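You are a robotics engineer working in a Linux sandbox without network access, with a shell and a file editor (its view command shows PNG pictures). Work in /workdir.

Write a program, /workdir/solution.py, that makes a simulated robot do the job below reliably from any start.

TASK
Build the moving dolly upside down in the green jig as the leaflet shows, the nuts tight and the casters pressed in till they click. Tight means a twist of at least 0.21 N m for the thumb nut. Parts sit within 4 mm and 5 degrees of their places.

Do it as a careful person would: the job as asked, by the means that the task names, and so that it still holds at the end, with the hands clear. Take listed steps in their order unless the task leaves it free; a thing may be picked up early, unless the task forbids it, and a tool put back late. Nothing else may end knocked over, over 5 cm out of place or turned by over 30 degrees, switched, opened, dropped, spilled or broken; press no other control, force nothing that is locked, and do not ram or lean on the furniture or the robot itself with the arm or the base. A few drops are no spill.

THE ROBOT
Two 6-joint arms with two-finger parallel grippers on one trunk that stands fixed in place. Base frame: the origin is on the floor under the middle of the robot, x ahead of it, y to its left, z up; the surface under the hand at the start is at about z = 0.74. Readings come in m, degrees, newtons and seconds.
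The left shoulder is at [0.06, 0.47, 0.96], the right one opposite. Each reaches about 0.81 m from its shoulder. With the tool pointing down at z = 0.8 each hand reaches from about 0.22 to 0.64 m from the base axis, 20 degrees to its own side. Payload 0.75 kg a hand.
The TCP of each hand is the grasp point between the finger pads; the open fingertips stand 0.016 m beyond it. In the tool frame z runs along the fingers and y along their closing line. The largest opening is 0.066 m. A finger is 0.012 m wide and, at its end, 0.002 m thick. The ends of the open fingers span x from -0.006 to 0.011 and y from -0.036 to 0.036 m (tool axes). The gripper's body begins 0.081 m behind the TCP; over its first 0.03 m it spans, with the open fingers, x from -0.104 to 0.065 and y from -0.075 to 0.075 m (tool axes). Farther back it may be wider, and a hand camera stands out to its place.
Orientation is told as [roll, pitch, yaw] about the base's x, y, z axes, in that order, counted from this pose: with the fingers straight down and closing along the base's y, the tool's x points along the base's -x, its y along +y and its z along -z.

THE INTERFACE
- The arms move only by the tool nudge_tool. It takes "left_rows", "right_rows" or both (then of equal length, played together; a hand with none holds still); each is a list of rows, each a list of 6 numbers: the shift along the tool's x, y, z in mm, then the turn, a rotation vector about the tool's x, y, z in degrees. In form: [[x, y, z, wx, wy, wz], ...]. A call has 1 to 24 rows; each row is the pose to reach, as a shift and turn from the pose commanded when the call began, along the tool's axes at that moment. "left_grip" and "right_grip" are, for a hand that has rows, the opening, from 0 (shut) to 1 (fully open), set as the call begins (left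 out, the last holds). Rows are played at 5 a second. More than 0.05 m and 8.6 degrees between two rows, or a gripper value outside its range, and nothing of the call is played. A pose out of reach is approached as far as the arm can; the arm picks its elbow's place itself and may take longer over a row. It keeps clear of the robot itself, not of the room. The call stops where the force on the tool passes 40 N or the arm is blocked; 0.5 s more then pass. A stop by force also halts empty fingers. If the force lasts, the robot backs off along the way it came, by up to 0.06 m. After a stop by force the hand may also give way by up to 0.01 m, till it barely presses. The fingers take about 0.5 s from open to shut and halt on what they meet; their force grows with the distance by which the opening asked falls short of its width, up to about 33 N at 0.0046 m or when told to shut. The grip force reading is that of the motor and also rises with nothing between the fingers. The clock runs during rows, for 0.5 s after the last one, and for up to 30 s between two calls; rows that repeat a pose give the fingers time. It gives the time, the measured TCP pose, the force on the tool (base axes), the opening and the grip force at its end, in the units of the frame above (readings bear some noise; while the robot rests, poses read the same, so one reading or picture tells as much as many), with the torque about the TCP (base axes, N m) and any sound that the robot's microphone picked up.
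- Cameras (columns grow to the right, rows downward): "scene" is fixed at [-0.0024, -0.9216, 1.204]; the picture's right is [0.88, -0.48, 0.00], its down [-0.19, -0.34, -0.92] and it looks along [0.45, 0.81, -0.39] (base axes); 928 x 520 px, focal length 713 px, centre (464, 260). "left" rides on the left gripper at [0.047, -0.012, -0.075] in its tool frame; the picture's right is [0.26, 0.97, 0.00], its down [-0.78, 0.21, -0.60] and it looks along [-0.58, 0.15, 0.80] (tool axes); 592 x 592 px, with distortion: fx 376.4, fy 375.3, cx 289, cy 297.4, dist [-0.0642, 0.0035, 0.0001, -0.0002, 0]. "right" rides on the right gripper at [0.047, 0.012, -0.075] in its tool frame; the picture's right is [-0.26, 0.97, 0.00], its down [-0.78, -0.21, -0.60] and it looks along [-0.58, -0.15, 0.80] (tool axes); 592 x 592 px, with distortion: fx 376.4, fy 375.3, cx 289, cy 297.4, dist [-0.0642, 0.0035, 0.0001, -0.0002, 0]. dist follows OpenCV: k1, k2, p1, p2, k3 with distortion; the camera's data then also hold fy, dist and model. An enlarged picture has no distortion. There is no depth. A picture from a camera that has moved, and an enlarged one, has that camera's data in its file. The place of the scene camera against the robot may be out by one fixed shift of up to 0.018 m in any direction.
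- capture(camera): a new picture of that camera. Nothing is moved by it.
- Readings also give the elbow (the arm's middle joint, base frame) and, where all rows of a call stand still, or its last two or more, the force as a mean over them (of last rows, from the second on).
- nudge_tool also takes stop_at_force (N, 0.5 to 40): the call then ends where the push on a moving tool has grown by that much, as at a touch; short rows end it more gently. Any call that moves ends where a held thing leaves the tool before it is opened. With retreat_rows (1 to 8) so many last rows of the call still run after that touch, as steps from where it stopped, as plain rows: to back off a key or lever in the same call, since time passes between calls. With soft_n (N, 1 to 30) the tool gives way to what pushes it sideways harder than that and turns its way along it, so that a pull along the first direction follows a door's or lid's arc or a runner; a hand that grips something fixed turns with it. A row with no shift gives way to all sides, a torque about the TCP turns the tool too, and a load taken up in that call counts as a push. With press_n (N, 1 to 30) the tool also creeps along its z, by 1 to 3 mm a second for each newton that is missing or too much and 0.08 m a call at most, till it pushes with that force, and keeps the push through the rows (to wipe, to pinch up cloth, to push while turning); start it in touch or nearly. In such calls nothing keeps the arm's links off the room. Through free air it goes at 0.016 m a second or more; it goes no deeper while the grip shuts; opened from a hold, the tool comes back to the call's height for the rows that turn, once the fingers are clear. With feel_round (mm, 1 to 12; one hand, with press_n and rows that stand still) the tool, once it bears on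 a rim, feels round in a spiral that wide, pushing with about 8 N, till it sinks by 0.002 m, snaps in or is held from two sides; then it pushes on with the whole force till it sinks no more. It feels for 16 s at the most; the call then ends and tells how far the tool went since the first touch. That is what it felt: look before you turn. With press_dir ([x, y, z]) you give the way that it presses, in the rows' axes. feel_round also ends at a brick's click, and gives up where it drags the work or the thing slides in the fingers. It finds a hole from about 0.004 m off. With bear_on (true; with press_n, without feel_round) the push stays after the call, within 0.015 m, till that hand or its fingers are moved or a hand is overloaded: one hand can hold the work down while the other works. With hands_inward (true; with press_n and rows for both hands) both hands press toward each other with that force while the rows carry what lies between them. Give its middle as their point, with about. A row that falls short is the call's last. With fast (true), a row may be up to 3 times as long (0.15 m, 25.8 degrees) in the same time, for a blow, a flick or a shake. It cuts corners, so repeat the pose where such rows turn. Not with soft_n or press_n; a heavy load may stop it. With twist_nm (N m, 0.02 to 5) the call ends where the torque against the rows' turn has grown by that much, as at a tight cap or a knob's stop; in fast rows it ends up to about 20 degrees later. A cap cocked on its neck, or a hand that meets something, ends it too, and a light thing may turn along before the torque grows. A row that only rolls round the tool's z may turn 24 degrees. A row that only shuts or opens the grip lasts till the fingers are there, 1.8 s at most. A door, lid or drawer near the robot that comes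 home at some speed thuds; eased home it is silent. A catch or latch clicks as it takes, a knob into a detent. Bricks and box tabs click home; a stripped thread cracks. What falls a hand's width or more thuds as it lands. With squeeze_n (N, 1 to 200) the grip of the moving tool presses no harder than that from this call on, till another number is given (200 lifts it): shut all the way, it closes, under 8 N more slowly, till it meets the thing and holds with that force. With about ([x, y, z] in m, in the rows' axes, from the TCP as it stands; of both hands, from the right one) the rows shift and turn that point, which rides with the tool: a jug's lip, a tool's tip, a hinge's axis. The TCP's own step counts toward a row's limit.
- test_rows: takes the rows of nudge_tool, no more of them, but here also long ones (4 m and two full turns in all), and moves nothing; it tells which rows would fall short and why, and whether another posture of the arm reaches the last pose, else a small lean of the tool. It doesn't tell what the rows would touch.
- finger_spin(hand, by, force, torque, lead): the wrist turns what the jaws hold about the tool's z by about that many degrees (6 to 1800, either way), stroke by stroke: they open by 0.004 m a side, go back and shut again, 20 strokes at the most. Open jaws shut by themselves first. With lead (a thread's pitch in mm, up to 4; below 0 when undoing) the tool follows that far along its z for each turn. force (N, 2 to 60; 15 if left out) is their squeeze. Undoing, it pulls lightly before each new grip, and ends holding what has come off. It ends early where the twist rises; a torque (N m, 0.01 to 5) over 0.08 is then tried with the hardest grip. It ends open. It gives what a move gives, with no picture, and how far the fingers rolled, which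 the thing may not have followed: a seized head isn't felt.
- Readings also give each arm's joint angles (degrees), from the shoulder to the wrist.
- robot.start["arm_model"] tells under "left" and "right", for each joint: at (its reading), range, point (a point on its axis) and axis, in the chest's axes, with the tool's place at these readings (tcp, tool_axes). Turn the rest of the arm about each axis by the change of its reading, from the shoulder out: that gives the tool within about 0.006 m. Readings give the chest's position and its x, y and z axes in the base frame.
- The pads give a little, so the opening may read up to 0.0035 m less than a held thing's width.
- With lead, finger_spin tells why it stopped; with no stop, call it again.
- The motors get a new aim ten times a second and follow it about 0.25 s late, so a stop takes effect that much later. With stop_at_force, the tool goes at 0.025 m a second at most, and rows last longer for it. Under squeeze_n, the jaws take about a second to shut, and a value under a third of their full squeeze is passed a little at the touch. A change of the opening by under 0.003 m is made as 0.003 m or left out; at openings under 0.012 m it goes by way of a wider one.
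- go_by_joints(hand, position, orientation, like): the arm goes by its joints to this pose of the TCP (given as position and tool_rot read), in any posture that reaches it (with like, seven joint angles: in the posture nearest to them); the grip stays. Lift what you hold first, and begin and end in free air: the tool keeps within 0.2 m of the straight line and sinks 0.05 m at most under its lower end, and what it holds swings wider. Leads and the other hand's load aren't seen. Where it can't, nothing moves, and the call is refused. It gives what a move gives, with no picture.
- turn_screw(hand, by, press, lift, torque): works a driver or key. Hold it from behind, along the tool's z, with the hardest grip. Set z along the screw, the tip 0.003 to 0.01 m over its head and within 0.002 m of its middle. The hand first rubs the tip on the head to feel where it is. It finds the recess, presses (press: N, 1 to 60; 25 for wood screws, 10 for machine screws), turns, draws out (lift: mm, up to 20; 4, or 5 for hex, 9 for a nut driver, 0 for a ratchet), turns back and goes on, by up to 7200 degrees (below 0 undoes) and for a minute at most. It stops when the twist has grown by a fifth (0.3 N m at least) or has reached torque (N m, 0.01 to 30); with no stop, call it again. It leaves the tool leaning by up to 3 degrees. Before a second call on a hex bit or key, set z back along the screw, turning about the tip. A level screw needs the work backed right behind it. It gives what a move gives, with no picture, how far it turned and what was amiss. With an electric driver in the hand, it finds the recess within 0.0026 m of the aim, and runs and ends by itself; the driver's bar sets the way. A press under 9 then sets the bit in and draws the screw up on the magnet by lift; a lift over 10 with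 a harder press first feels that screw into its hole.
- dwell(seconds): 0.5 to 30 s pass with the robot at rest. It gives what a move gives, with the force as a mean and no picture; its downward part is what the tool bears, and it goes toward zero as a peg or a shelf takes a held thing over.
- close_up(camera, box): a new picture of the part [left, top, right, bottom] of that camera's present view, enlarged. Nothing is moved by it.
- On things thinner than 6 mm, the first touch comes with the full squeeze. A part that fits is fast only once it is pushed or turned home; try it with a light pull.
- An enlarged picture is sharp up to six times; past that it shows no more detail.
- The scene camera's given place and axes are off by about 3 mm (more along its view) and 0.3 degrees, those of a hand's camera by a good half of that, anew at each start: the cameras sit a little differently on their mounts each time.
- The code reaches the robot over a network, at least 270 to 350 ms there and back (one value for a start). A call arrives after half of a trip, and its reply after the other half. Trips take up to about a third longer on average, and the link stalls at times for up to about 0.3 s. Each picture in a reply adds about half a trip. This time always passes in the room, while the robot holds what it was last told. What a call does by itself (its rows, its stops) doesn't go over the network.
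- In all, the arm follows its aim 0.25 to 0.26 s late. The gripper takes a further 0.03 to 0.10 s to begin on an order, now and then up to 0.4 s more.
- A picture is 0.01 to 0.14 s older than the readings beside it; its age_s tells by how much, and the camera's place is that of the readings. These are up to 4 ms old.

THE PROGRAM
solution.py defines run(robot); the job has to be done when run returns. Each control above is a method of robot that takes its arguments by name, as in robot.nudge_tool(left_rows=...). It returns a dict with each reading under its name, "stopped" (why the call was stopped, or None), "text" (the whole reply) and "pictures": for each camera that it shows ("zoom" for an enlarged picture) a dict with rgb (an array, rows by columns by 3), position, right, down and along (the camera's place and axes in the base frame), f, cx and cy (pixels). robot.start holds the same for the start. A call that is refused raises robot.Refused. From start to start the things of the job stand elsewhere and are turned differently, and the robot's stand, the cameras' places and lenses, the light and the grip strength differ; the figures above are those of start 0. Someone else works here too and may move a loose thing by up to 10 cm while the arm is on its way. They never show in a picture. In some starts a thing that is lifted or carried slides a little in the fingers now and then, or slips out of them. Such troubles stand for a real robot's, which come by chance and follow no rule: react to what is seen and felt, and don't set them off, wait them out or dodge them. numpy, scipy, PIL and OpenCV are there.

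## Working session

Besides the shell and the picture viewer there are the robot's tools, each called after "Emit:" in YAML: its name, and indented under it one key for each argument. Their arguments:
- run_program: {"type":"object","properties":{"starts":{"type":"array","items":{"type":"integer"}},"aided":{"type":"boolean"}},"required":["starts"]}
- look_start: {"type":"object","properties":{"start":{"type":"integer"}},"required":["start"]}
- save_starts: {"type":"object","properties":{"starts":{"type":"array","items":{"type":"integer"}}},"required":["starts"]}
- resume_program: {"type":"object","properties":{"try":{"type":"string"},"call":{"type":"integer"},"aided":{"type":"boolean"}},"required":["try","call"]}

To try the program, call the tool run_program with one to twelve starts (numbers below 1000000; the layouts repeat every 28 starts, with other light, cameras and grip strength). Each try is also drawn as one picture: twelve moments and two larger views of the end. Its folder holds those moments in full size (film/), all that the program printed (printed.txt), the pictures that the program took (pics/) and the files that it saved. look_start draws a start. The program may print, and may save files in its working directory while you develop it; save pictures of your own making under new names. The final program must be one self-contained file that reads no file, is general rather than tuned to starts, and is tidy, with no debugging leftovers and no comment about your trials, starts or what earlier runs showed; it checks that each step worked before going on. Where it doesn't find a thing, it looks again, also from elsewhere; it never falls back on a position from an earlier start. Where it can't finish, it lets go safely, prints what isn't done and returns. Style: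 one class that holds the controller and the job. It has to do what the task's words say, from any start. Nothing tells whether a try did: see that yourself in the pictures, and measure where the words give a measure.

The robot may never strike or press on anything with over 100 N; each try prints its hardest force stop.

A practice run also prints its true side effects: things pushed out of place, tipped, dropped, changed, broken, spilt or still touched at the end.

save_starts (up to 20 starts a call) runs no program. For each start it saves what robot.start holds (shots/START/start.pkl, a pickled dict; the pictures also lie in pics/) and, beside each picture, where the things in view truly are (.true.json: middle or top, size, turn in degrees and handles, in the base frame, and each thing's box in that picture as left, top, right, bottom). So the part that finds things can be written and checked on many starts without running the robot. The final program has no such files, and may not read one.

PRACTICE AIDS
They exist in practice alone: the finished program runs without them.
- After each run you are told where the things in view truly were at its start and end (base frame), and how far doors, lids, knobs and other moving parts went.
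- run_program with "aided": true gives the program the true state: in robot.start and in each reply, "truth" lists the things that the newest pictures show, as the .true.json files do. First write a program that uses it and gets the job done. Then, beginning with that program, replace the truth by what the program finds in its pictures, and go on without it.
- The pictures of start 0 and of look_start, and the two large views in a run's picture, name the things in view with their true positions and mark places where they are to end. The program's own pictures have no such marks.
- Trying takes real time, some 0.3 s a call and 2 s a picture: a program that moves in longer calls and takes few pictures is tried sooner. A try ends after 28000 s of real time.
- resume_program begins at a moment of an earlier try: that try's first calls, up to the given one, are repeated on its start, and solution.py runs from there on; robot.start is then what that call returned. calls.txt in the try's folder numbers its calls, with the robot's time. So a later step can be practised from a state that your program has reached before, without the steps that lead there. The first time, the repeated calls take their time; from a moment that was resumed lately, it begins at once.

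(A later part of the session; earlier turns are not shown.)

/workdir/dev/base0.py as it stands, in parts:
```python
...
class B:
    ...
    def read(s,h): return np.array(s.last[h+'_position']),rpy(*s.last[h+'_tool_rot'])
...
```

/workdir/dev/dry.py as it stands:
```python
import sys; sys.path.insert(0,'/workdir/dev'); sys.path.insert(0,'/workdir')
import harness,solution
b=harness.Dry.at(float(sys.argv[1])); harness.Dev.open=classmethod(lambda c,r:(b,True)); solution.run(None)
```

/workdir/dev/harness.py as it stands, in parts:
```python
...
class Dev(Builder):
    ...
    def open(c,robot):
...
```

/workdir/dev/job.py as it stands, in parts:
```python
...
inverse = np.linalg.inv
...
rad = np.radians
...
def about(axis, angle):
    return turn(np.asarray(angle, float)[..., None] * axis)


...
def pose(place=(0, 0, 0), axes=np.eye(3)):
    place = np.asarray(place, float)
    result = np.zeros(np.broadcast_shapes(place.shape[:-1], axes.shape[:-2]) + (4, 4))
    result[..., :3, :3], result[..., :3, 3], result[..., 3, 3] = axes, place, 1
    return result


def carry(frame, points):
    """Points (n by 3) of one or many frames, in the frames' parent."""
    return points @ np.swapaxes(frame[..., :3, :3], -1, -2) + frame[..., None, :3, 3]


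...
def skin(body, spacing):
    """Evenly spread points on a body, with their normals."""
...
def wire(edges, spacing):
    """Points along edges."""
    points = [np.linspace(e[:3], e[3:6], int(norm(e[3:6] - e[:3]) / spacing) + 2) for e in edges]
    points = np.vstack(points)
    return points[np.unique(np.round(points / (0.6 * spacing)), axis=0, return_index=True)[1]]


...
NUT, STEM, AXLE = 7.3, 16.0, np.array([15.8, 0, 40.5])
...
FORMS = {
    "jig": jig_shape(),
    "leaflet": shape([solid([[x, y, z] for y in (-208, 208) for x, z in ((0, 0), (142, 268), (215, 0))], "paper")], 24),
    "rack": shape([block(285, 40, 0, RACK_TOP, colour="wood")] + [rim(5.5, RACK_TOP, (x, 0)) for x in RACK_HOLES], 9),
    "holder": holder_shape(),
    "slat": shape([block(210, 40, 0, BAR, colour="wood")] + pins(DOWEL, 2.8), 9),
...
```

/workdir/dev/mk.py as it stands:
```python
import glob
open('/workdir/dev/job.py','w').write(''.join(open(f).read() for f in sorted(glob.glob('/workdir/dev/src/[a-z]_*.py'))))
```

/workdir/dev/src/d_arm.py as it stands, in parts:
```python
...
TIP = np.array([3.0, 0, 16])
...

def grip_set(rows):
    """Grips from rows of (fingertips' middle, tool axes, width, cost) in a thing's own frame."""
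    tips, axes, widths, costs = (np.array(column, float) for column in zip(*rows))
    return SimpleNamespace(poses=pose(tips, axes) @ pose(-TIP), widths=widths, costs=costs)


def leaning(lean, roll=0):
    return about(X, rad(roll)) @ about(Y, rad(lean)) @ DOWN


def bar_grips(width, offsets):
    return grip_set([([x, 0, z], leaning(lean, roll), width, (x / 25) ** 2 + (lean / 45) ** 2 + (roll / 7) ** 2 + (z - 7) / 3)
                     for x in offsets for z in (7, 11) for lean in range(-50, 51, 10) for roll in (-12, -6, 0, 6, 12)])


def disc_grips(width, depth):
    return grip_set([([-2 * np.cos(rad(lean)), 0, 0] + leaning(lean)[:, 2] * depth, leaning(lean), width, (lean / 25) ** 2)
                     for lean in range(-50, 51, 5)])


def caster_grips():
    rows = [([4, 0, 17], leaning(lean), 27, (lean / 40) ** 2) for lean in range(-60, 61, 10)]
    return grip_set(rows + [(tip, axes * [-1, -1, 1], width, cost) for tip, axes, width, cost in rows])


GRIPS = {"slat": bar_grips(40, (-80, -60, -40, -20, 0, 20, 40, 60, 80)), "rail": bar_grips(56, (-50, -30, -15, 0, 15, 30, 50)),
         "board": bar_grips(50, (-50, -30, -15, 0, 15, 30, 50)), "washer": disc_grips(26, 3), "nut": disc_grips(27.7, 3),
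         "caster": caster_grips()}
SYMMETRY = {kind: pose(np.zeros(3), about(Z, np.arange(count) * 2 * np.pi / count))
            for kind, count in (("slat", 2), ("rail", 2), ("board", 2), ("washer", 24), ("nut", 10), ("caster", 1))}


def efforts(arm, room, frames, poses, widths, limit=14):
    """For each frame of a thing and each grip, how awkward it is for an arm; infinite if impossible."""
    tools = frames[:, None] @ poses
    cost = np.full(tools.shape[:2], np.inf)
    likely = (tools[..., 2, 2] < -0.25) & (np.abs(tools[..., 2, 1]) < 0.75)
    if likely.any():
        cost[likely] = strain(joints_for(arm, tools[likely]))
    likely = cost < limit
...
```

```bash
cd /workdir; W=190 dev/lg 026_start1 "NUT|>>|TROUBLE|stroke|step|sweep|MARK|over" | head -90
```

```text
314 622s over [-0.6 -0.0 -0.2 | 0.08 0.02 0.09]
315 624s sweep 0 [-156. -472.]
321 638s NUT <-78.0 -99.3 68.9 | -0.5 -0.2 72.3> in tool <0.9 0.8 11.6 | 179.7 0.1 -48.4> 40.30
323 644s stroke 0 20 None 0.09 [6.4, 5.4, -1.6] [0.23, 0.13, 0.09] 26.00 [-0.33  1.38 -1.18]
326 650s NUT <-77.8 -99.3 67.8 | -0.3 -0.0 74.6> in tool <-1.2 -1.1 11.2 | 179.8 0.2 -51.0> 41.80
328 656s stroke 1 20 None 0.11 [5.7, 4.8, 0.4] [0.17, 0.27, 0.11] 25.70 [ 0.73  0.73 -1.63]
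331 661s NUT <-77.6 -99.5 66.3 | -0.1 -0.2 81.8> in tool <-0.5 0.7 11.9 | 179.9 0.1 -58.2> 41.80
333 668s stroke 2 20 None 0.11 [9.1, 6.5, -0.4] [-0.04, 0.25, 0.11] 25.70 [ 0.28  1.3  -0.68]
336 673s NUT <-77.6 -99.5 65.2 | -0.1 0.1 89.7> in tool <0.1 -0.2 11.2 | 179.8 0.1 -65.8> 41.80
338 680s stroke 3 20 None 0.06 [7.1, 5.9, -0.1] [0.07, 0.09, 0.06] 25.70 [ 0.3   0.23 -1.62]
341 685s NUT <-77.6 -99.5 64.0 | -0.1 -0.3 98.5> in tool <0.4 -0.5 12.1 | -180.0 0.3 -74.9> 41.80
343 691s stroke 4 20 None 0.09 [8.0, 6.6, 0.3] [0.13, 0.34, 0.09] 25.70 [-0.36  0.12 -0.44]
346 697s NUT <-77.5 -99.6 63.0 | -0.3 -0.1 107.2> in tool <0.4 0.2 10.5 | 179.8 0.1 -83.1> 41.80
348 703s stroke 5 20 None 0.14 [8.0, 6.8, -0.9] [0.01, 0.23, 0.14] 25.70 [-0.1   0.18 -2.02]
351 709s NUT <-77.4 -100.9 62.2 | -0.4 0.1 115.8> in tool <-0.1 -0.6 11.2 | 179.6 -0.0 -92.1> 41.80
353 715s   >> nudge_tool stopped in row 16 (right hand): the torque grew by the amount asked; the commanded pose is now the measured one
354 716s stroke 6 20 stopped in row 16 (right hand): the torque grew by the amount asked; the commanded pose is now the measured one -0.29 [-2.7, -0.8, 0.3] [0.06, -0.24, -0.29] 26.00 [-1.14
355 716s NUT <-77.6 -101.1 61.1 | -0.4 -0.5 116.2> in tool <-1.1 0.0 10.8 | 179.4 0.2 -22.2> 25.70
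358 722s NUT <-77.6 -101.2 61.3 | -0.5 -0.2 116.4> in tool <-0.2 0.7 11.0 | 179.6 0.4 -92.4> 41.80
360 725s step 0 0.28 27.60 0.52
361 727s step 1 0.21 27.60 0.49
362 728s step 2 0.27 27.30 0.53
363 729s step 3 0.03 26.70 0.01
364 729s NUT <-77.6 -99.5 61.2 | -0.6 -0.4 116.4> in tool <0.1 -0.1 10.8 | 179.3 0.5 -104.3> 26.70
365 731s step 4 0.07 26.40 0.02
366 732s step 5 0.21 26.00 0.34
367 734s step 6 0.35 25.70 0.82
368 735s step 7 0.51 26.00 1.08
369 735s NUT <-77.2 -100.1 62.3 | -0.8 -0.3 115.8> in tool <0.0 0.1 10.3 | 179.2 0.7 -114.4> 26.00
370 737s step 8 0.79 26.00 1.61
371 738s step 9 0.55 26.40 1.11
372 739s step 10 0.73 26.70 1.58
373 741s step 11 0.72 27.00 1.52
374 741s NUT <-77.2 -100.3 62.3 | -0.7 -0.2 114.6> in tool <-1.0 0.1 10.1 | 179.5 0.4 -124.8> 27.00
375 743s step 12 0.51 27.30 1.10
376 744s step 13 0.60 27.30 1.18
377 745s step 14 0.22 27.30 0.51
378 747s step 15 0.43 27.00 1.10
379 747s NUT <-79.2 -100.2 61.6 | -0.5 -0.0 112.8> in tool <-3.9 -0.2 10.2 | 179.6 0.2 -136.2> 27.00
383 752s NUT <-77.6 -100.5 61.1 | 0.0 -0.2 113.5> in tool <-5.1 -0.6 39.5 | -179.9 0.6 -136.4> 41.80
383 752s MARK nut call 383
398 779s over [0.8 -0.4 0.8 | 0.03 0.12 -0.33]
399 781s sweep -45 [-264. -360.]
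404 790s NUT <79.5 100.0 70.8 | 0.0 0.2 -108.6> in tool <3.3 -1.8 10.2 | -157.0 40.1 33.2> 42.80
406 796s stroke 0 6 None 0.00 [-8.5, -14.7, 5.0] [0.26, -0.17, 0.27] 26.00 [ 0.87 -0.78 -0.04]
410 807s stroke 1 6 None -0.03 [-9.7, -14.6, 3.5] [0.33, -0.18, 0.29] 25.70 [-0.07 -0.67 -1.76]
414 819s stroke 2 6 None -0.07 [-9.5, -15.7, 4.2] [0.26, -0.21, 0.17] 26.00 [ 1.03 -0.66 -1.49]
417 824s NUT <77.6 99.1 69.6 | -0.1 0.2 -120.6> in tool <0.8 -0.9 11.3 | -149.4 34.2 45.9> 41.80
419 831s stroke 3 6 None 0.00 [-10.0, -15.6, 5.4] [0.24, -0.19, 0.25] 25.70 [ 0.08 -0.43 -0.96]
423 843s stroke 4 6 None 0.05 [-11.4, -15.5, 6.5] [0.17, -0.1, 0.24] 25.70 [ 0.34 -0.71 -0.82]
427 854s stroke 5 6 None -0.07 [-11.0, -17.2, 5.2] [0.22, -0.21, 0.13] 26.00 [ 0.28 -0.86 -1.37]
430 860s NUT <77.4 99.3 69.0 | -0.2 0.1 -104.1> in tool <0.1 -1.3 10.5 | -161.3 41.2 27.0> 41.80
432 867s stroke 6 6 None 0.01 [-8.7, -14.9, 3.4] [0.2, 0.06, 0.22] 25.70 [ 0.12 -0.76 -2.24]
436 878s stroke 7 6 None 0.01 [-5.3, -8.7, 3.3] [0.12, -0.08, 0.14] 26.00 [ 0.54 -0.61 -1.63]
440 889s stroke 8 6 None -0.06 [-8.5, -15.7, 4.0] [0.34, -0.08, 0.26] 26.00 [ 0.4  -0.91 -1.04]
443 894s NUT <77.6 99.2 67.9 | 0.1 0.2 -85.4> in tool <0.4 -0.7 10.9 | -178.7 44.6 1.6> 41.80
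445 901s stroke 9 6 None -0.04 [-10.9, -16.3, 4.8] [0.22, -0.21, 0.16] 26.00 [ 0.13 -0.71 -1.59]
449 913s stroke 10 6 None 0.01 [-10.2, -15.9, 4.5] [0.18, -0.21, 0.19] 26.00 [ 0.12 -0.73 -1.39]
453 924s stroke 11 6 None 0.06 [-2.2, -3.7, 3.7] [0.06, -0.01, 0.15] 26.00 [ 0.8  -0.64 -0.95]
456 930s NUT <77.8 99.4 66.8 | -0.1 0.5 -104.0> in tool <1.1 -0.4 10.3 | -161.6 41.1 26.5> 41.80
458 937s stroke 12 6 None -0.02 [-7.6, -14.6, 2.9] [0.22, -0.25, 0.19] 26.00 [ 1.42 -0.88 -1.27]
462 948s stroke 13 6 None -0.04 [-10.3, -16.5, 4.8] [0.29, -0.16, 0.23] 25.70 [ 0.22 -0.59 -0.86]
466 960s stroke 14 6 None -0.19 [-11.9, -16.9, 5.1] [0.26, -0.21, 0.0] 25.70 [ 0.3  -0.46 -1.1 ]
469 966s NUT <77.8 99.1 66.0 | -0.0 0.3 -86.3> in tool <0.2 -1.5 10.6 | -177.9 44.5 2.7> 41.80
471 972s stroke 15 6 None -0.07 [-8.9, -16.1, 5.3] [0.32, -0.13, 0.23] 25.70 [ 0.24 -0.69 -1.63]
475 984s stroke 16 6 None 0.06 [-9.6, -16.1, 4.7] [0.15, -0.05, 0.23] 25.70 [ 0.02 -0.9  -1.71]
479 996s stroke 17 6 None -0.06 [-7.6, -14.3, 4.6] [0.35, -0.14, 0.27] 26.00 [-0.09 -0.68 -0.72]
482 1001s NUT <77.5 99.4 64.9 | 0.0 0.1 -67.4> in tool <1.3 -1.4 11.1 | 164.2 42.4 -23.1> 41.80
484 1008s stroke 18 6 None -0.09 [-8.4, -14.5, 4.6] [0.36, -0.09, 0.24] 26.00 [ 0.16 -0.78 -0.24]
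488 1019s stroke 19 6 None -0.05 [-9.4, -16.4, 5.0] [0.28, -0.2, 0.21] 26.00 [ 1.23 -0.74 -1.38]
492 1031s stroke 20 6 None -0.01 [-9.7, -15.7, 5.4] [0.24, -0.16, 0.23] 25.70 [-0.06 -0.8  -0.8 ]
495 1037s NUT <77.5 99.1 64.1 | 0.2 -0.0 -86.1> in tool <1.2 -2.1 10.5 | -177.6 44.8 2.8> 41.80
497 1044s stroke 21 6 None -0.07 [-9.3, -14.6, 4.3] [0.33, -0.21, 0.23] 26.00 [ 0.94 -0.83 -1.1 ]
501 1056s stroke 22 6 None -0.11 [-9.6, -16.6, 4.7] [0.3, -0.19, 0.15] 26.00 [ 1.05 -0.7  -0.65]
505 1068s stroke 23 6 None 0.07 [-9.5, -15.8, 5.8] [0.15, 0.04, 0.25] 26.00 [ 0.33 -0.76 -1.17]
508 1074s NUT <77.5 99.2 63.0 | -0.0 0.0 -102.0> in tool <1.2 -0.9 10.6 | -163.1 42.0 24.3> 41.80
510 1080s   >> nudge_tool stopped in row 9 (right hand): the torque grew by the amount asked; the commanded pose is now the measured one
511 1081s stroke 24 6 stopped in row 9 (right hand): the torque grew by the amount asked; the commanded pose is now the measured one -0.11 [-1.4, -1.3, -0.2] [0.01, -0.14, -0.26] 25.70 [-0.3
512 1081s NUT <77.1 99.2 63.3 | 0.2 -0.1 -105.0> in tool <0.7 0.1 11.2 | 158.0 40.4 -31.3> 25.70
516 1088s   >> nudge_tool stopped in row 3 (right hand): the torque grew by the amount asked; the commanded pose is now the measured one
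517 1089s stroke 25 6 stopped in row 3 (right hand): the torque grew by the amount asked; the commanded pose is now the measured one -0.25 [-16.1, -10.9, 2.8] [0.08, 0.14, -0.21] 26.00 [ 0.4
518 1089s NUT <77.4 99.5 63.1 | 0.1 -0.1 -107.9> in tool <-1.3 0.3 12.8 | -162.9 41.9 24.6> 26.00
522 1095s   >> nudge_tool stopped in row 3 (right hand): the torque grew by the amount asked; the commanded pose is now the measured one
523 1096s stroke 26 6 stopped in row 3 (right hand): the torque grew by the amount asked; the commanded pose is now the measured one -0.16 [-15.1, -9.1, 1.9] [0.06, 0.16, -0.07] 26.40 [ 0.61
524 1096s NUT <77.7 99.1 62.9 | 0.2 -0.3 -109.3> in tool <0.2 0.2 11.6 | -161.5 42.1 26.3> 26.00
527 1100s NUT <79.4 102.5 61.1 | -0.0 0.1 -109.8> in tool <0.8 -3.1 11.1 | -156.3 39.5 34.1> 41.80
529 1103s   >> nudge_tool stopped in row 3 (right hand): the torque grew by the amount asked; the commanded pose is now the measured one
530 1104s stroke 27 6 stopped in row 3 (right hand): the torque grew by the amount asked; the commanded pose is now the measured one -0.08 [-12.0, -9.1, 1.5] [0.05, 0.06, -0.05] 26.70 [ 0.16
531 1104s NUT <76.9 98.2 64.1 | 0.3 0.1 -110.5> in tool <-0.9 0.3 12.6 | -167.3 43.2 18.5> 26.70
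534 1108s NUT <77.5 99.0 63.0 | 0.2 0.0 -110.6> in tool <0.2 -2.0 11.8 | -155.7 39.1 34.8> 41.50
```

```bash
cd /workdir && W=150 dev/lg 026_start1 "NUT|>>|TROUBLE|stroke|step|sweep|MARK|over" | tail -n +91 | sed -E 's/stopped in (row [0-9]+) \(right hand\): the torque grew.*measured one/TW \1/' | grep -v ">> nudge_tool TW" | cut -c1-125 | awk 'NR>12' | head -90; tail -3 runs/026_start1/calls.txt
```

```text
564 1156s over [0.7 -0.1 0.8 | 0.12 0.03 0.65]
565 1158s sweep 0 [-140. -456.]
570 1168s NUT <-78.1 100.3 68.3 | -0.2 -0.1 0.8> in tool <0.8 1.1 11.1 | 179.9 -0.0 39.6> 42.50
572 1175s stroke 0 20 None 0.15 [12.8, 18.3, 2.0] [-0.15, 0.14, 0.15] 27.90 [ 0.88  0.47 -1.45]
575 1180s NUT <-78.2 100.2 67.0 | 0.7 0.4 7.5> in tool <2.4 0.1 5.7 | -179.2 0.3 32.6> 41.80
577 1186s stroke 1 20 None 0.14 [13.1, 18.5, -0.3] [-0.08, 0.2, 0.14] 27.60 [ 0.89 -2.86 -6.65]
580 1192s NUT <-78.0 99.5 66.2 | 0.4 0.1 15.3> in tool <2.3 1.2 5.7 | -179.5 0.7 24.6> 41.50
582 1198s stroke 2 20 None 0.15 [13.2, 18.5, -0.4] [-0.08, 0.21, 0.15] 27.60 [ 0.94 -2.65 -6.84]
585 1204s NUT <-78.2 99.0 65.4 | 0.1 -0.1 21.9> in tool <2.0 1.0 5.8 | -179.5 0.8 17.8> 42.50
587 1210s stroke 3 20 None 0.14 [12.8, 16.6, 0.2] [-0.03, 0.21, 0.14] 27.30 [ 0.85 -2.39 -6.55]
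590 1216s NUT <-78.2 99.1 64.0 | 0.1 -0.0 28.8> in tool <1.2 0.1 5.5 | -180.0 0.5 11.3> 42.20
592 1222s stroke 4 20 None 0.15 [13.1, 17.8, -0.6] [-0.04, 0.23, 0.15] 27.00 [ 1.09 -1.97 -6.94]
595 1227s NUT <-78.3 98.9 63.0 | 0.1 -0.1 35.0> in tool <1.6 1.1 5.8 | -179.9 0.5 4.9> 41.80
597 1234s stroke 5 20 None 0.14 [7.6, 9.2, -0.1] [-0.04, 0.19, 0.14] 25.70 [ 0.71 -2.37 -6.39]
600 1240s NUT <-78.5 99.5 61.9 | 0.0 0.1 34.8> in tool <2.8 0.8 5.9 | -179.9 0.4 5.2> 41.80
604 1258s stroke 6 7.50 TW row 18 -0.11 [-9.3, -
605 1258s NUT <-78.2 100.7 61.7 | 0.6 0.2 26.0> in tool <0.8 0.1 6.6 | -179.5 0.2 71.2> 26.40
608 1264s NUT <-78.2 100.2 60.7 | -0.0 -0.1 26.0> in tool <1.5 -0.4 6.7 | 180.0 0.8 14.0> 42.20
610 1268s step 0 0.40 27.90 0.61
611 1269s step 1 0.40 27.90 0.88
612 1271s step 2 0.36 27.90 1.03
613 1272s step 3 0.24 27.60 0.61
614 1272s NUT <-78.2 100.1 60.8 | 0.1 -0.1 24.7> in tool <1.2 0.0 6.6 | -179.7 0.5 3.8> 27.60
615 1274s step 4 0.19 27.30 0.42
616 1275s step 5 0.17 27.00 0.44
617 1276s step 6 0.10 26.70 0.42
618 1278s step 7 0.09 26.40 0.17
619 1278s NUT <-78.2 99.9 61.1 | 0.5 -0.4 25.2> in tool <0.9 -0.1 6.5 | -179.5 0.5 -9.3> 26.40
623 1283s NUT <-78.2 100.5 61.2 | 0.4 -0.3 25.0> in tool <0.6 -0.7 29.7 | -179.0 0.9 -9.2> 42.20
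623 1283s MARK nut call 623
637 1307s over [1.3 0.9 5.9 | -0.02 1.10 -3.69]
641 1313s over [0.7 0.2 5.8 | -0.51 -0.22 -0.83]
645 1319s over [1.1 0.6 6.0 | 0.24 -0.33 0.38]
649 1325s over [0.7 -0.1 6.0 | -0.22 -0.12 0.18]
653 1332s over [-1.8 -1.1 0.4 | -0.13 0.27 -0.15]
654 1334s sweep 0 [-168. -484.]
659 1341s NUT <77.3 -100.5 69.5 | 0.2 -0.1 -0.0> in tool <-0.8 0.4 10.0 | -180.0 0.3 12.2> 43.10
661 1347s stroke 0 20 None 0.13 [12.9, 6.7, 0.4] [-0.04, 0.06, 0.13] 26.00 [-0.19  1.11 -2.93]
664 1353s NUT <78.9 -100.4 70.9 | -1.6 -1.4 12.8> in tool <2.3 2.3 5.6 | 178.3 1.6 -0.8> 41.80
666 1359s stroke 1 20 None 0.09 [12.6, 6.6, 0.5] [0.17, 0.11, 0.09] 25.70 [-1.74 -0.62 -6.57]
669 1365s NUT <77.8 -100.0 67.4 | 0.2 -0.7 23.2> in tool <1.5 0.9 9.9 | 179.9 0.8 -11.5> 41.80
671 1372s stroke 2 20 None 0.21 [12.8, 7.1, 3.4] [-0.16, 0.27, 0.21] 25.70 [-1.77 -0.54 -2.55]
674 1377s NUT <76.9 -100.3 66.3 | 0.2 -0.4 32.8> in tool <1.1 1.8 7.1 | -179.9 0.7 -20.8> 41.80
676 1384s stroke 3 20 None 0.15 [14.6, 7.5, 0.8] [0.02, 0.09, 0.15] 25.70 [-1.81 -0.8  -5.25]
679 1389s NUT <77.1 -100.4 65.7 | 1.6 1.5 44.5> in tool <0.8 2.7 7.4 | -178.6 -1.4 -32.4> 41.80
681 1395s stroke 4 20 None 0.13 [17.8, 8.0, 0.2] [0.07, 0.26, 0.13] 25.70 [-0.83 -0.6  -5.14]
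684 1401s NUT <77.2 -100.7 64.4 | 0.1 0.5 51.4> in tool <1.1 2.9 8.8 | 180.0 -0.3 -39.3> 41.80
686 1407s stroke 5 20 None 0.17 [10.2, 5.0, -0.3] [0.04, -0.18, 0.17] 25.70 [-1.45 -0.67 -4.05]
689 1413s NUT <77.3 -100.2 62.9 | 0.1 -0.5 60.3> in tool <1.3 1.7 8.9 | 179.9 0.5 -48.3> 41.80
692 1420s stroke 6 20 TW row 17 -0.24 [-7.2, -4.
693 1420s NUT <78.9 -99.2 64.4 | 2.6 11.2 76.1> in tool <1.4 1.1 6.8 | -177.5 -11.2 -10.9> 25.70
696 1426s NUT <77.1 -100.7 62.1 | 5.3 8.3 85.2> in tool <-0.2 2.0 7.5 | -174.7 -8.3 -73.3> 41.80
699 1430s stroke 7 7.50 TW row 3 -0.21 [-3.4, -1
700 1430s NUT <77.8 -100.7 62.9 | 5.5 8.9 84.6> in tool <-2.2 0.4 6.7 | -173.9 -9.0 -79.9> 26.70
703 1434s NUT <76.6 -101.0 61.8 | 0.1 1.3 76.5> in tool <-1.5 1.1 8.4 | -179.8 -1.3 -64.6> 41.80
706 1439s stroke 8 7.50 TW row 3 -0.14 [-0.9, 0.
707 1439s NUT <80.0 -100.7 65.9 | -1.0 5.1 78.4> in tool <-0.1 0.8 5.5 | 179.6 -5.3 -69.3> 26.40
710 1442s NUT <77.3 -100.9 62.2 | -0.5 0.5 76.6> in tool <0.5 2.1 7.7 | 179.4 -0.5 -64.7> 42.20
712 1447s   >> nudge_tool stopped in row 8 (right hand): the held thing left the tool; the commanded pose is now the measured
713 1448s TROUBLE the right arm was stopped: stopped in row 8 (right hand): the held thing left the tool; the commanded pose 
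711 1444.3 s nudge_tool
712 1447.4 s nudge_tool
713 1448.4 s go_by_joints
```

```bash
cd /workdir
python3 - <<'E'
p='dev/src/d_arm.py'; s=open(p).read()
a=s.index("def grip_set(rows)"); b=s.index("def leaning(")
s=s[:a]+'''def grip_set(rows):
    """Grips from rows of (fingertips' middle, tool axes, width, cost, purpose) in a thing's own frame.

    A grip's purpose is to "fit" the thing, only to "turn" it over, or only to "shift" it as it lies.
    """
    tips, axes, widths, costs, purposes = (np.array(column) for column in zip(*rows))
    return SimpleNamespace(poses=pose(tips, axes) @ pose(-TIP), widths=1.0 * widths, costs=costs, purposes=purposes)


'''+s[b:]
s=s.replace("(z - 7) / 3)\n","(z - 7) / 3, \"fit\")\n").replace("width, (lean / 25) ** 2)\n","width, (lean / 25) ** 2, \"fit\")\n")
a=s.index("def caster_grips()"); b=s.index("GRIPS = ")
s=s[:a]+'''def caster_grips():
    """By the faces of the fork, by its edges, or by the tread of the wheel."""
    rows = []
    for flip, flare in ((1, 0.36), (-1, 0.21)):
        flipped = np.array([flip, flip, 1])
        rows += [([4, 0, 17], leaning(lean) * flipped, 27, (lean / 30) ** 2, "fit" if abs(lean) < 35 else "turn")
                 for lean in range(-60, 61, 10)]
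        for side in (-1, 1):
            lying = np.array([Z, side * X, side * Y]).T
            for lean in (-45, -30, -15, 0, 15, 30, 38, 45, 52):
                axes = leaning(lean)
                tip = [15.8, 0, 8.8] + 14 * axes[:, 2] + (4.8 + 14 * flare) * axes[:, 0] if lean > 10 else [5, 0, -2]
                rows.append(([2, 0, 0] + lying @ tip, about(Y, rad(5.2)) @ lying @ axes * flipped, 35, (lean / 60) ** 2, "turn"))
            rows += [(AXLE - 4 * side * Y, about(Y, rad(22 + yaw)) @ lying @ leaning(lean) * flipped, 50, 2 + (lean / 50) ** 2, "shift")
                     for yaw in (-44, -22, 0, 22, 44) for lean in (-45, -30, 0, 30, 45) if abs(yaw) < 40 or lean > -10]
    return grip_set(rows)


'''+s[b:]
open(p,'w').write(s)
E
python3 dev/mk.py; cat > /tmp/a.py <<'E'
import sys; sys.path.insert(0,'/workdir/dev')
from harness import *
G=GRIPS['caster']; C=FORMS['caster']; print(len(G.costs))
names=['stem','flange','top','wheel','plateA','plateB']
P=[np.r_[skin(b,0.8)[0],wire(b.edges,.5)] for b in C.bodies]
for k in range(len(G.costs)//2+0,len(G.costs)) if 0 else range(len(G.costs)):
    T=G.poses[k]
    if G.purposes[k]!='fit' and abs(T[1,1])<.5 and T[1,2]>0: continue
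    out=[]
    for side in (1,-1):
        ys=[]
        for nm,p in zip(names,P):
            q=carry(inverse(T),p); L=16-q[:,2]
            ins=(L>0)&(L<61)&(q[:,0]>-1.8-.359*L)&(q[:,0]<7.8+.207*L)
            if ins.any(): ys.append(((side*q[ins,1]-0.05*L[ins]).max(),nm))
        ys.sort(reverse=True); out.append(' '.join('%s%.1f'%(n[:2]+n[-1]*(n[0]=='p'),y) for y,n in ys[:2]))
    if k<60 or G.purposes[k]=='turn' and G.widths[k]==35: print(k,G.purposes[k],G.widths[k],'z',T[:3,2].round(2),*out,sep=' | ')
E
python3 /tmp/a.py
```

```text
146
0 | turn | 27.0 | z | [ 0.87  0.   -0.5 ] | plB13.5 wh7.8 | plA13.5 wh7.8
1 | turn | 27.0 | z | [ 0.77  0.   -0.64] | plB13.5 wh7.8 | plA13.5 wh7.8
2 | turn | 27.0 | z | [ 0.64  0.   -0.77] | plB13.5 wh7.8 | plA13.5 wh7.8
3 | fit | 27.0 | z | [ 0.5   0.   -0.87] | plB13.5 wh7.8 | plA13.5 wh7.8
4 | fit | 27.0 | z | [ 0.34  0.   -0.94] | plB13.5 wh7.8 | plA13.5 wh7.8
5 | fit | 27.0 | z | [ 0.17  0.   -0.98] | plB13.5 wh7.8 | plA13.5 wh7.8
6 | fit | 27.0 | z | [ 0.  0. -1.] | plB13.5 wh7.8 | plA13.5 wh7.8
7 | fit | 27.0 | z | [-0.17  0.   -0.98] | plB13.5 wh7.7 | plA13.5 wh7.7
8 | fit | 27.0 | z | [-0.34  0.   -0.94] | plB13.5 wh7.7 | plA13.5 wh7.7
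9 | fit | 27.0 | z | [-0.5   0.   -0.87] | plB13.5 wh7.7 | plA13.5 wh7.7
10 | turn | 27.0 | z | [-0.64  0.   -0.77] | plB13.5 wh7.7 | plA13.5 wh7.7
11 | turn | 27.0 | z | [-0.77  0.   -0.64] | plB13.5 wh7.8 | plA13.5 wh7.8
12 | turn | 27.0 | z | [-0.87  0.   -0.5 ] | plB13.5 wh7.8 | plA13.5 wh7.8
43 | turn | 35.0 | z | [ 0.06 -0.71  0.7 ] | fl14.1 st3.2 | fl18.0 to16.5
44 | turn | 35.0 | z | [ 0.05 -0.87  0.5 ] | fl14.1 to6.9 | fl18.0 to16.7
45 | turn | 35.0 | z | [ 0.02 -0.97  0.26] | to17.1 plB16.7 | fl18.0 to16.7
46 | turn | 35.0 | z | [ 0. -1.  0.] | to17.3 plB16.7 | fl18.0 to16.7
47 | turn | 35.0 | z | [-0.02 -0.97 -0.26] | to16.9 plB16.4 | fl18.1 to16.8
48 | turn | 35.0 | z | [-0.05 -0.87 -0.5 ] | to16.5 plB16.2 | fl18.4 to16.9
49 | turn | 35.0 | z | [-0.06 -0.79 -0.61] | to16.4 plB16.2 | fl18.1 to16.9
50 | turn | 35.0 | z | [-0.06 -0.71 -0.7 ] | to16.4 plB16.2 | fl17.8 to16.9
51 | turn | 35.0 | z | [-0.07 -0.62 -0.78] | to16.3 plB16.2 | fl17.5 to16.9
52 | shift | 50.0 | z | [ 0. -1.  0.] | wh24.8 plB7.4 | plB26.3 wh24.8
53 | shift | 50.0 | z | [ 0.19 -0.87 -0.46] | wh24.8 plB7.5 | wh24.8 plB16.1
54 | shift | 50.0 | z | [ 0.26 -0.71 -0.66] | wh24.8 plB5.1 | wh24.8 plB10.6
55 | shift | 50.0 | z | [ 0.   -0.71  0.71] | wh25.0 plB6.0 | to28.5 plB28.4
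56 | shift | 50.0 | z | [ 0.   -0.87  0.5 ] | wh25.0 plB6.4 | wh25.0 plB23.0
57 | shift | 50.0 | z | [ 0. -1.  0.] | wh25.0 plB6.4 | wh25.0 plB16.0
58 | shift | 50.0 | z | [ 0.   -0.87 -0.5 ] | wh25.0 plB6.4 | wh25.0 plB11.3
59 | shift | 50.0 | z | [ 0.   -0.71 -0.71] | wh25.0 plB5.4 | wh25.0 plB8.9
116 | turn | 35.0 | z | [ 0.06 -0.71  0.7 ] | fl18.0 to16.5 | fl14.1 st3.4
117 | turn | 35.0 | z | [ 0.05 -0.87  0.5 ] | fl18.0 to16.7 | fl14.1 to6.9
118 | turn | 35.0 | z | [ 0.02 -0.97  0.26] | fl18.0 to16.7 | fl14.2 to12.6
119 | turn | 35.0 | z | [ 0. -1.  0.] | fl18.0 to16.7 | to17.3 plB16.7
120 | turn | 35.0 | z | [-0.02 -0.97 -0.26] | fl17.9 to16.7 | to17.2 plB16.5
121 | turn | 35.0 | z | [-0.05 -0.87 -0.5 ] | fl18.2 to16.8 | to16.8 plB16.4
122 | turn | 35.0 | z | [-0.06 -0.79 -0.61] | fl18.3 to16.8 | to16.6 plB16.3
123 | turn | 35.0 | z | [-0.06 -0.71 -0.7 ] | fl18.0 to16.8 | to16.5 plB16.3
124 | turn | 35.0 | z | [-0.07 -0.62 -0.78] | fl17.7 to16.8 | to16.5 plB16.3
```

```bash
cd /workdir; ls; ls dev dev/src runs ck; wc -l dev/src/*.py solution.py
```

```text
cal.pkl
ck
dev
m.png
m1.png
m2.png
pics
runs
shots
solution.py
start0
ck:
1127.0_0.25_0.00.pkl
1283.3_0.25_0.02.pkl
144.5_0.25_-0.50.pkl
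147.1_0.25_-0.50.pkl
147.2_0.25_-0.50.pkl
148.6_0.25_-0.50.pkl
176.6_0.25_-0.17.pkl
177.8_0.25_-0.18.pkl
179.8_0.25_-0.18.pkl
184.5_0.25_-0.17.pkl
220.5_0.25_-0.07.pkl
222.9_0.25_-0.09.pkl
255.9_0.25_-0.07.pkl
294.5_0.44_-0.50.pkl
306.1_0.44_-0.50.pkl
353.6_0.45_-0.50.pkl
366.3_0.25_-0.09.pkl
378.8_0.25_-0.08.pkl
404.4_0.37_-0.50.pkl
410.4_0.25_-0.50.pkl
429.5_0.36_-0.50.pkl
435.5_0.25_-0.50.pkl
447.5_0.25_-0.18.pkl
478.6_0.25_-0.18.pkl
526.7_0.25_0.01.pkl
592.4_0.25_0.01.pkl
614.6_0.25_-0.18.pkl
621.2_0.25_-0.18.pkl
655.1_0.25_-0.18.pkl
752.0_0.25_-0.18.pkl

dev:
__pycache__
an1.py
an2.py
an3.py
an4.py
an5.py
an6.py
an7.py
an8.py
base0.py
cast0.py
cast1.py
col1.py
det1.py
det2.py
det3.py
det4.py
dims1.py
dims2.py
disc.py
disc2.py
disc3.py
dry.py
fing.py
fing2.py
fing3.py
fing4.py
harness.py
jit.py
jit2.py
job.py
kin.py
leaf0.py
leaf1.py
lg
mk.py
mont.py
plan0.py
plot.py
recal.py
show.py
sol_bars.py
src
stiff.py
trk0.py
u.py

dev/src:
a_geometry.py
b_parts.py
c_vision.py
d_arm.py
e_class.py

runs:
002_start0
003_start1
004_start5
005_start1
005_start2
005_start3
006_start1
006_start6
007_start1
007_start2
007_start3
007_start6
008_start1
009_start1
009_start2
009_start3
010_start0
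010_start7
011_start0
011_start1
011_start10
011_start11
011_start12
011_start2
011_start3
011_start4
011_start5
011_start6
011_start8
011_start9
012_start1
012_start2
013_start1
014_start1
015_start1
016_start1
017_start1
018_start1
018_start2
018_start4
019_start1
020_start1
021_start1
021_start4
021_start5
022_start1
022_start2
022_start4
022_start5
023_start1
024_start1
025_start1
026_start1
  168 dev/src/a_geometry.py
   82 dev/src/b_parts.py
  419 dev/src/c_vision.py
  255 dev/src/d_arm.py
  657 dev/src/e_class.py
   51 solution.py
 1632 total
```

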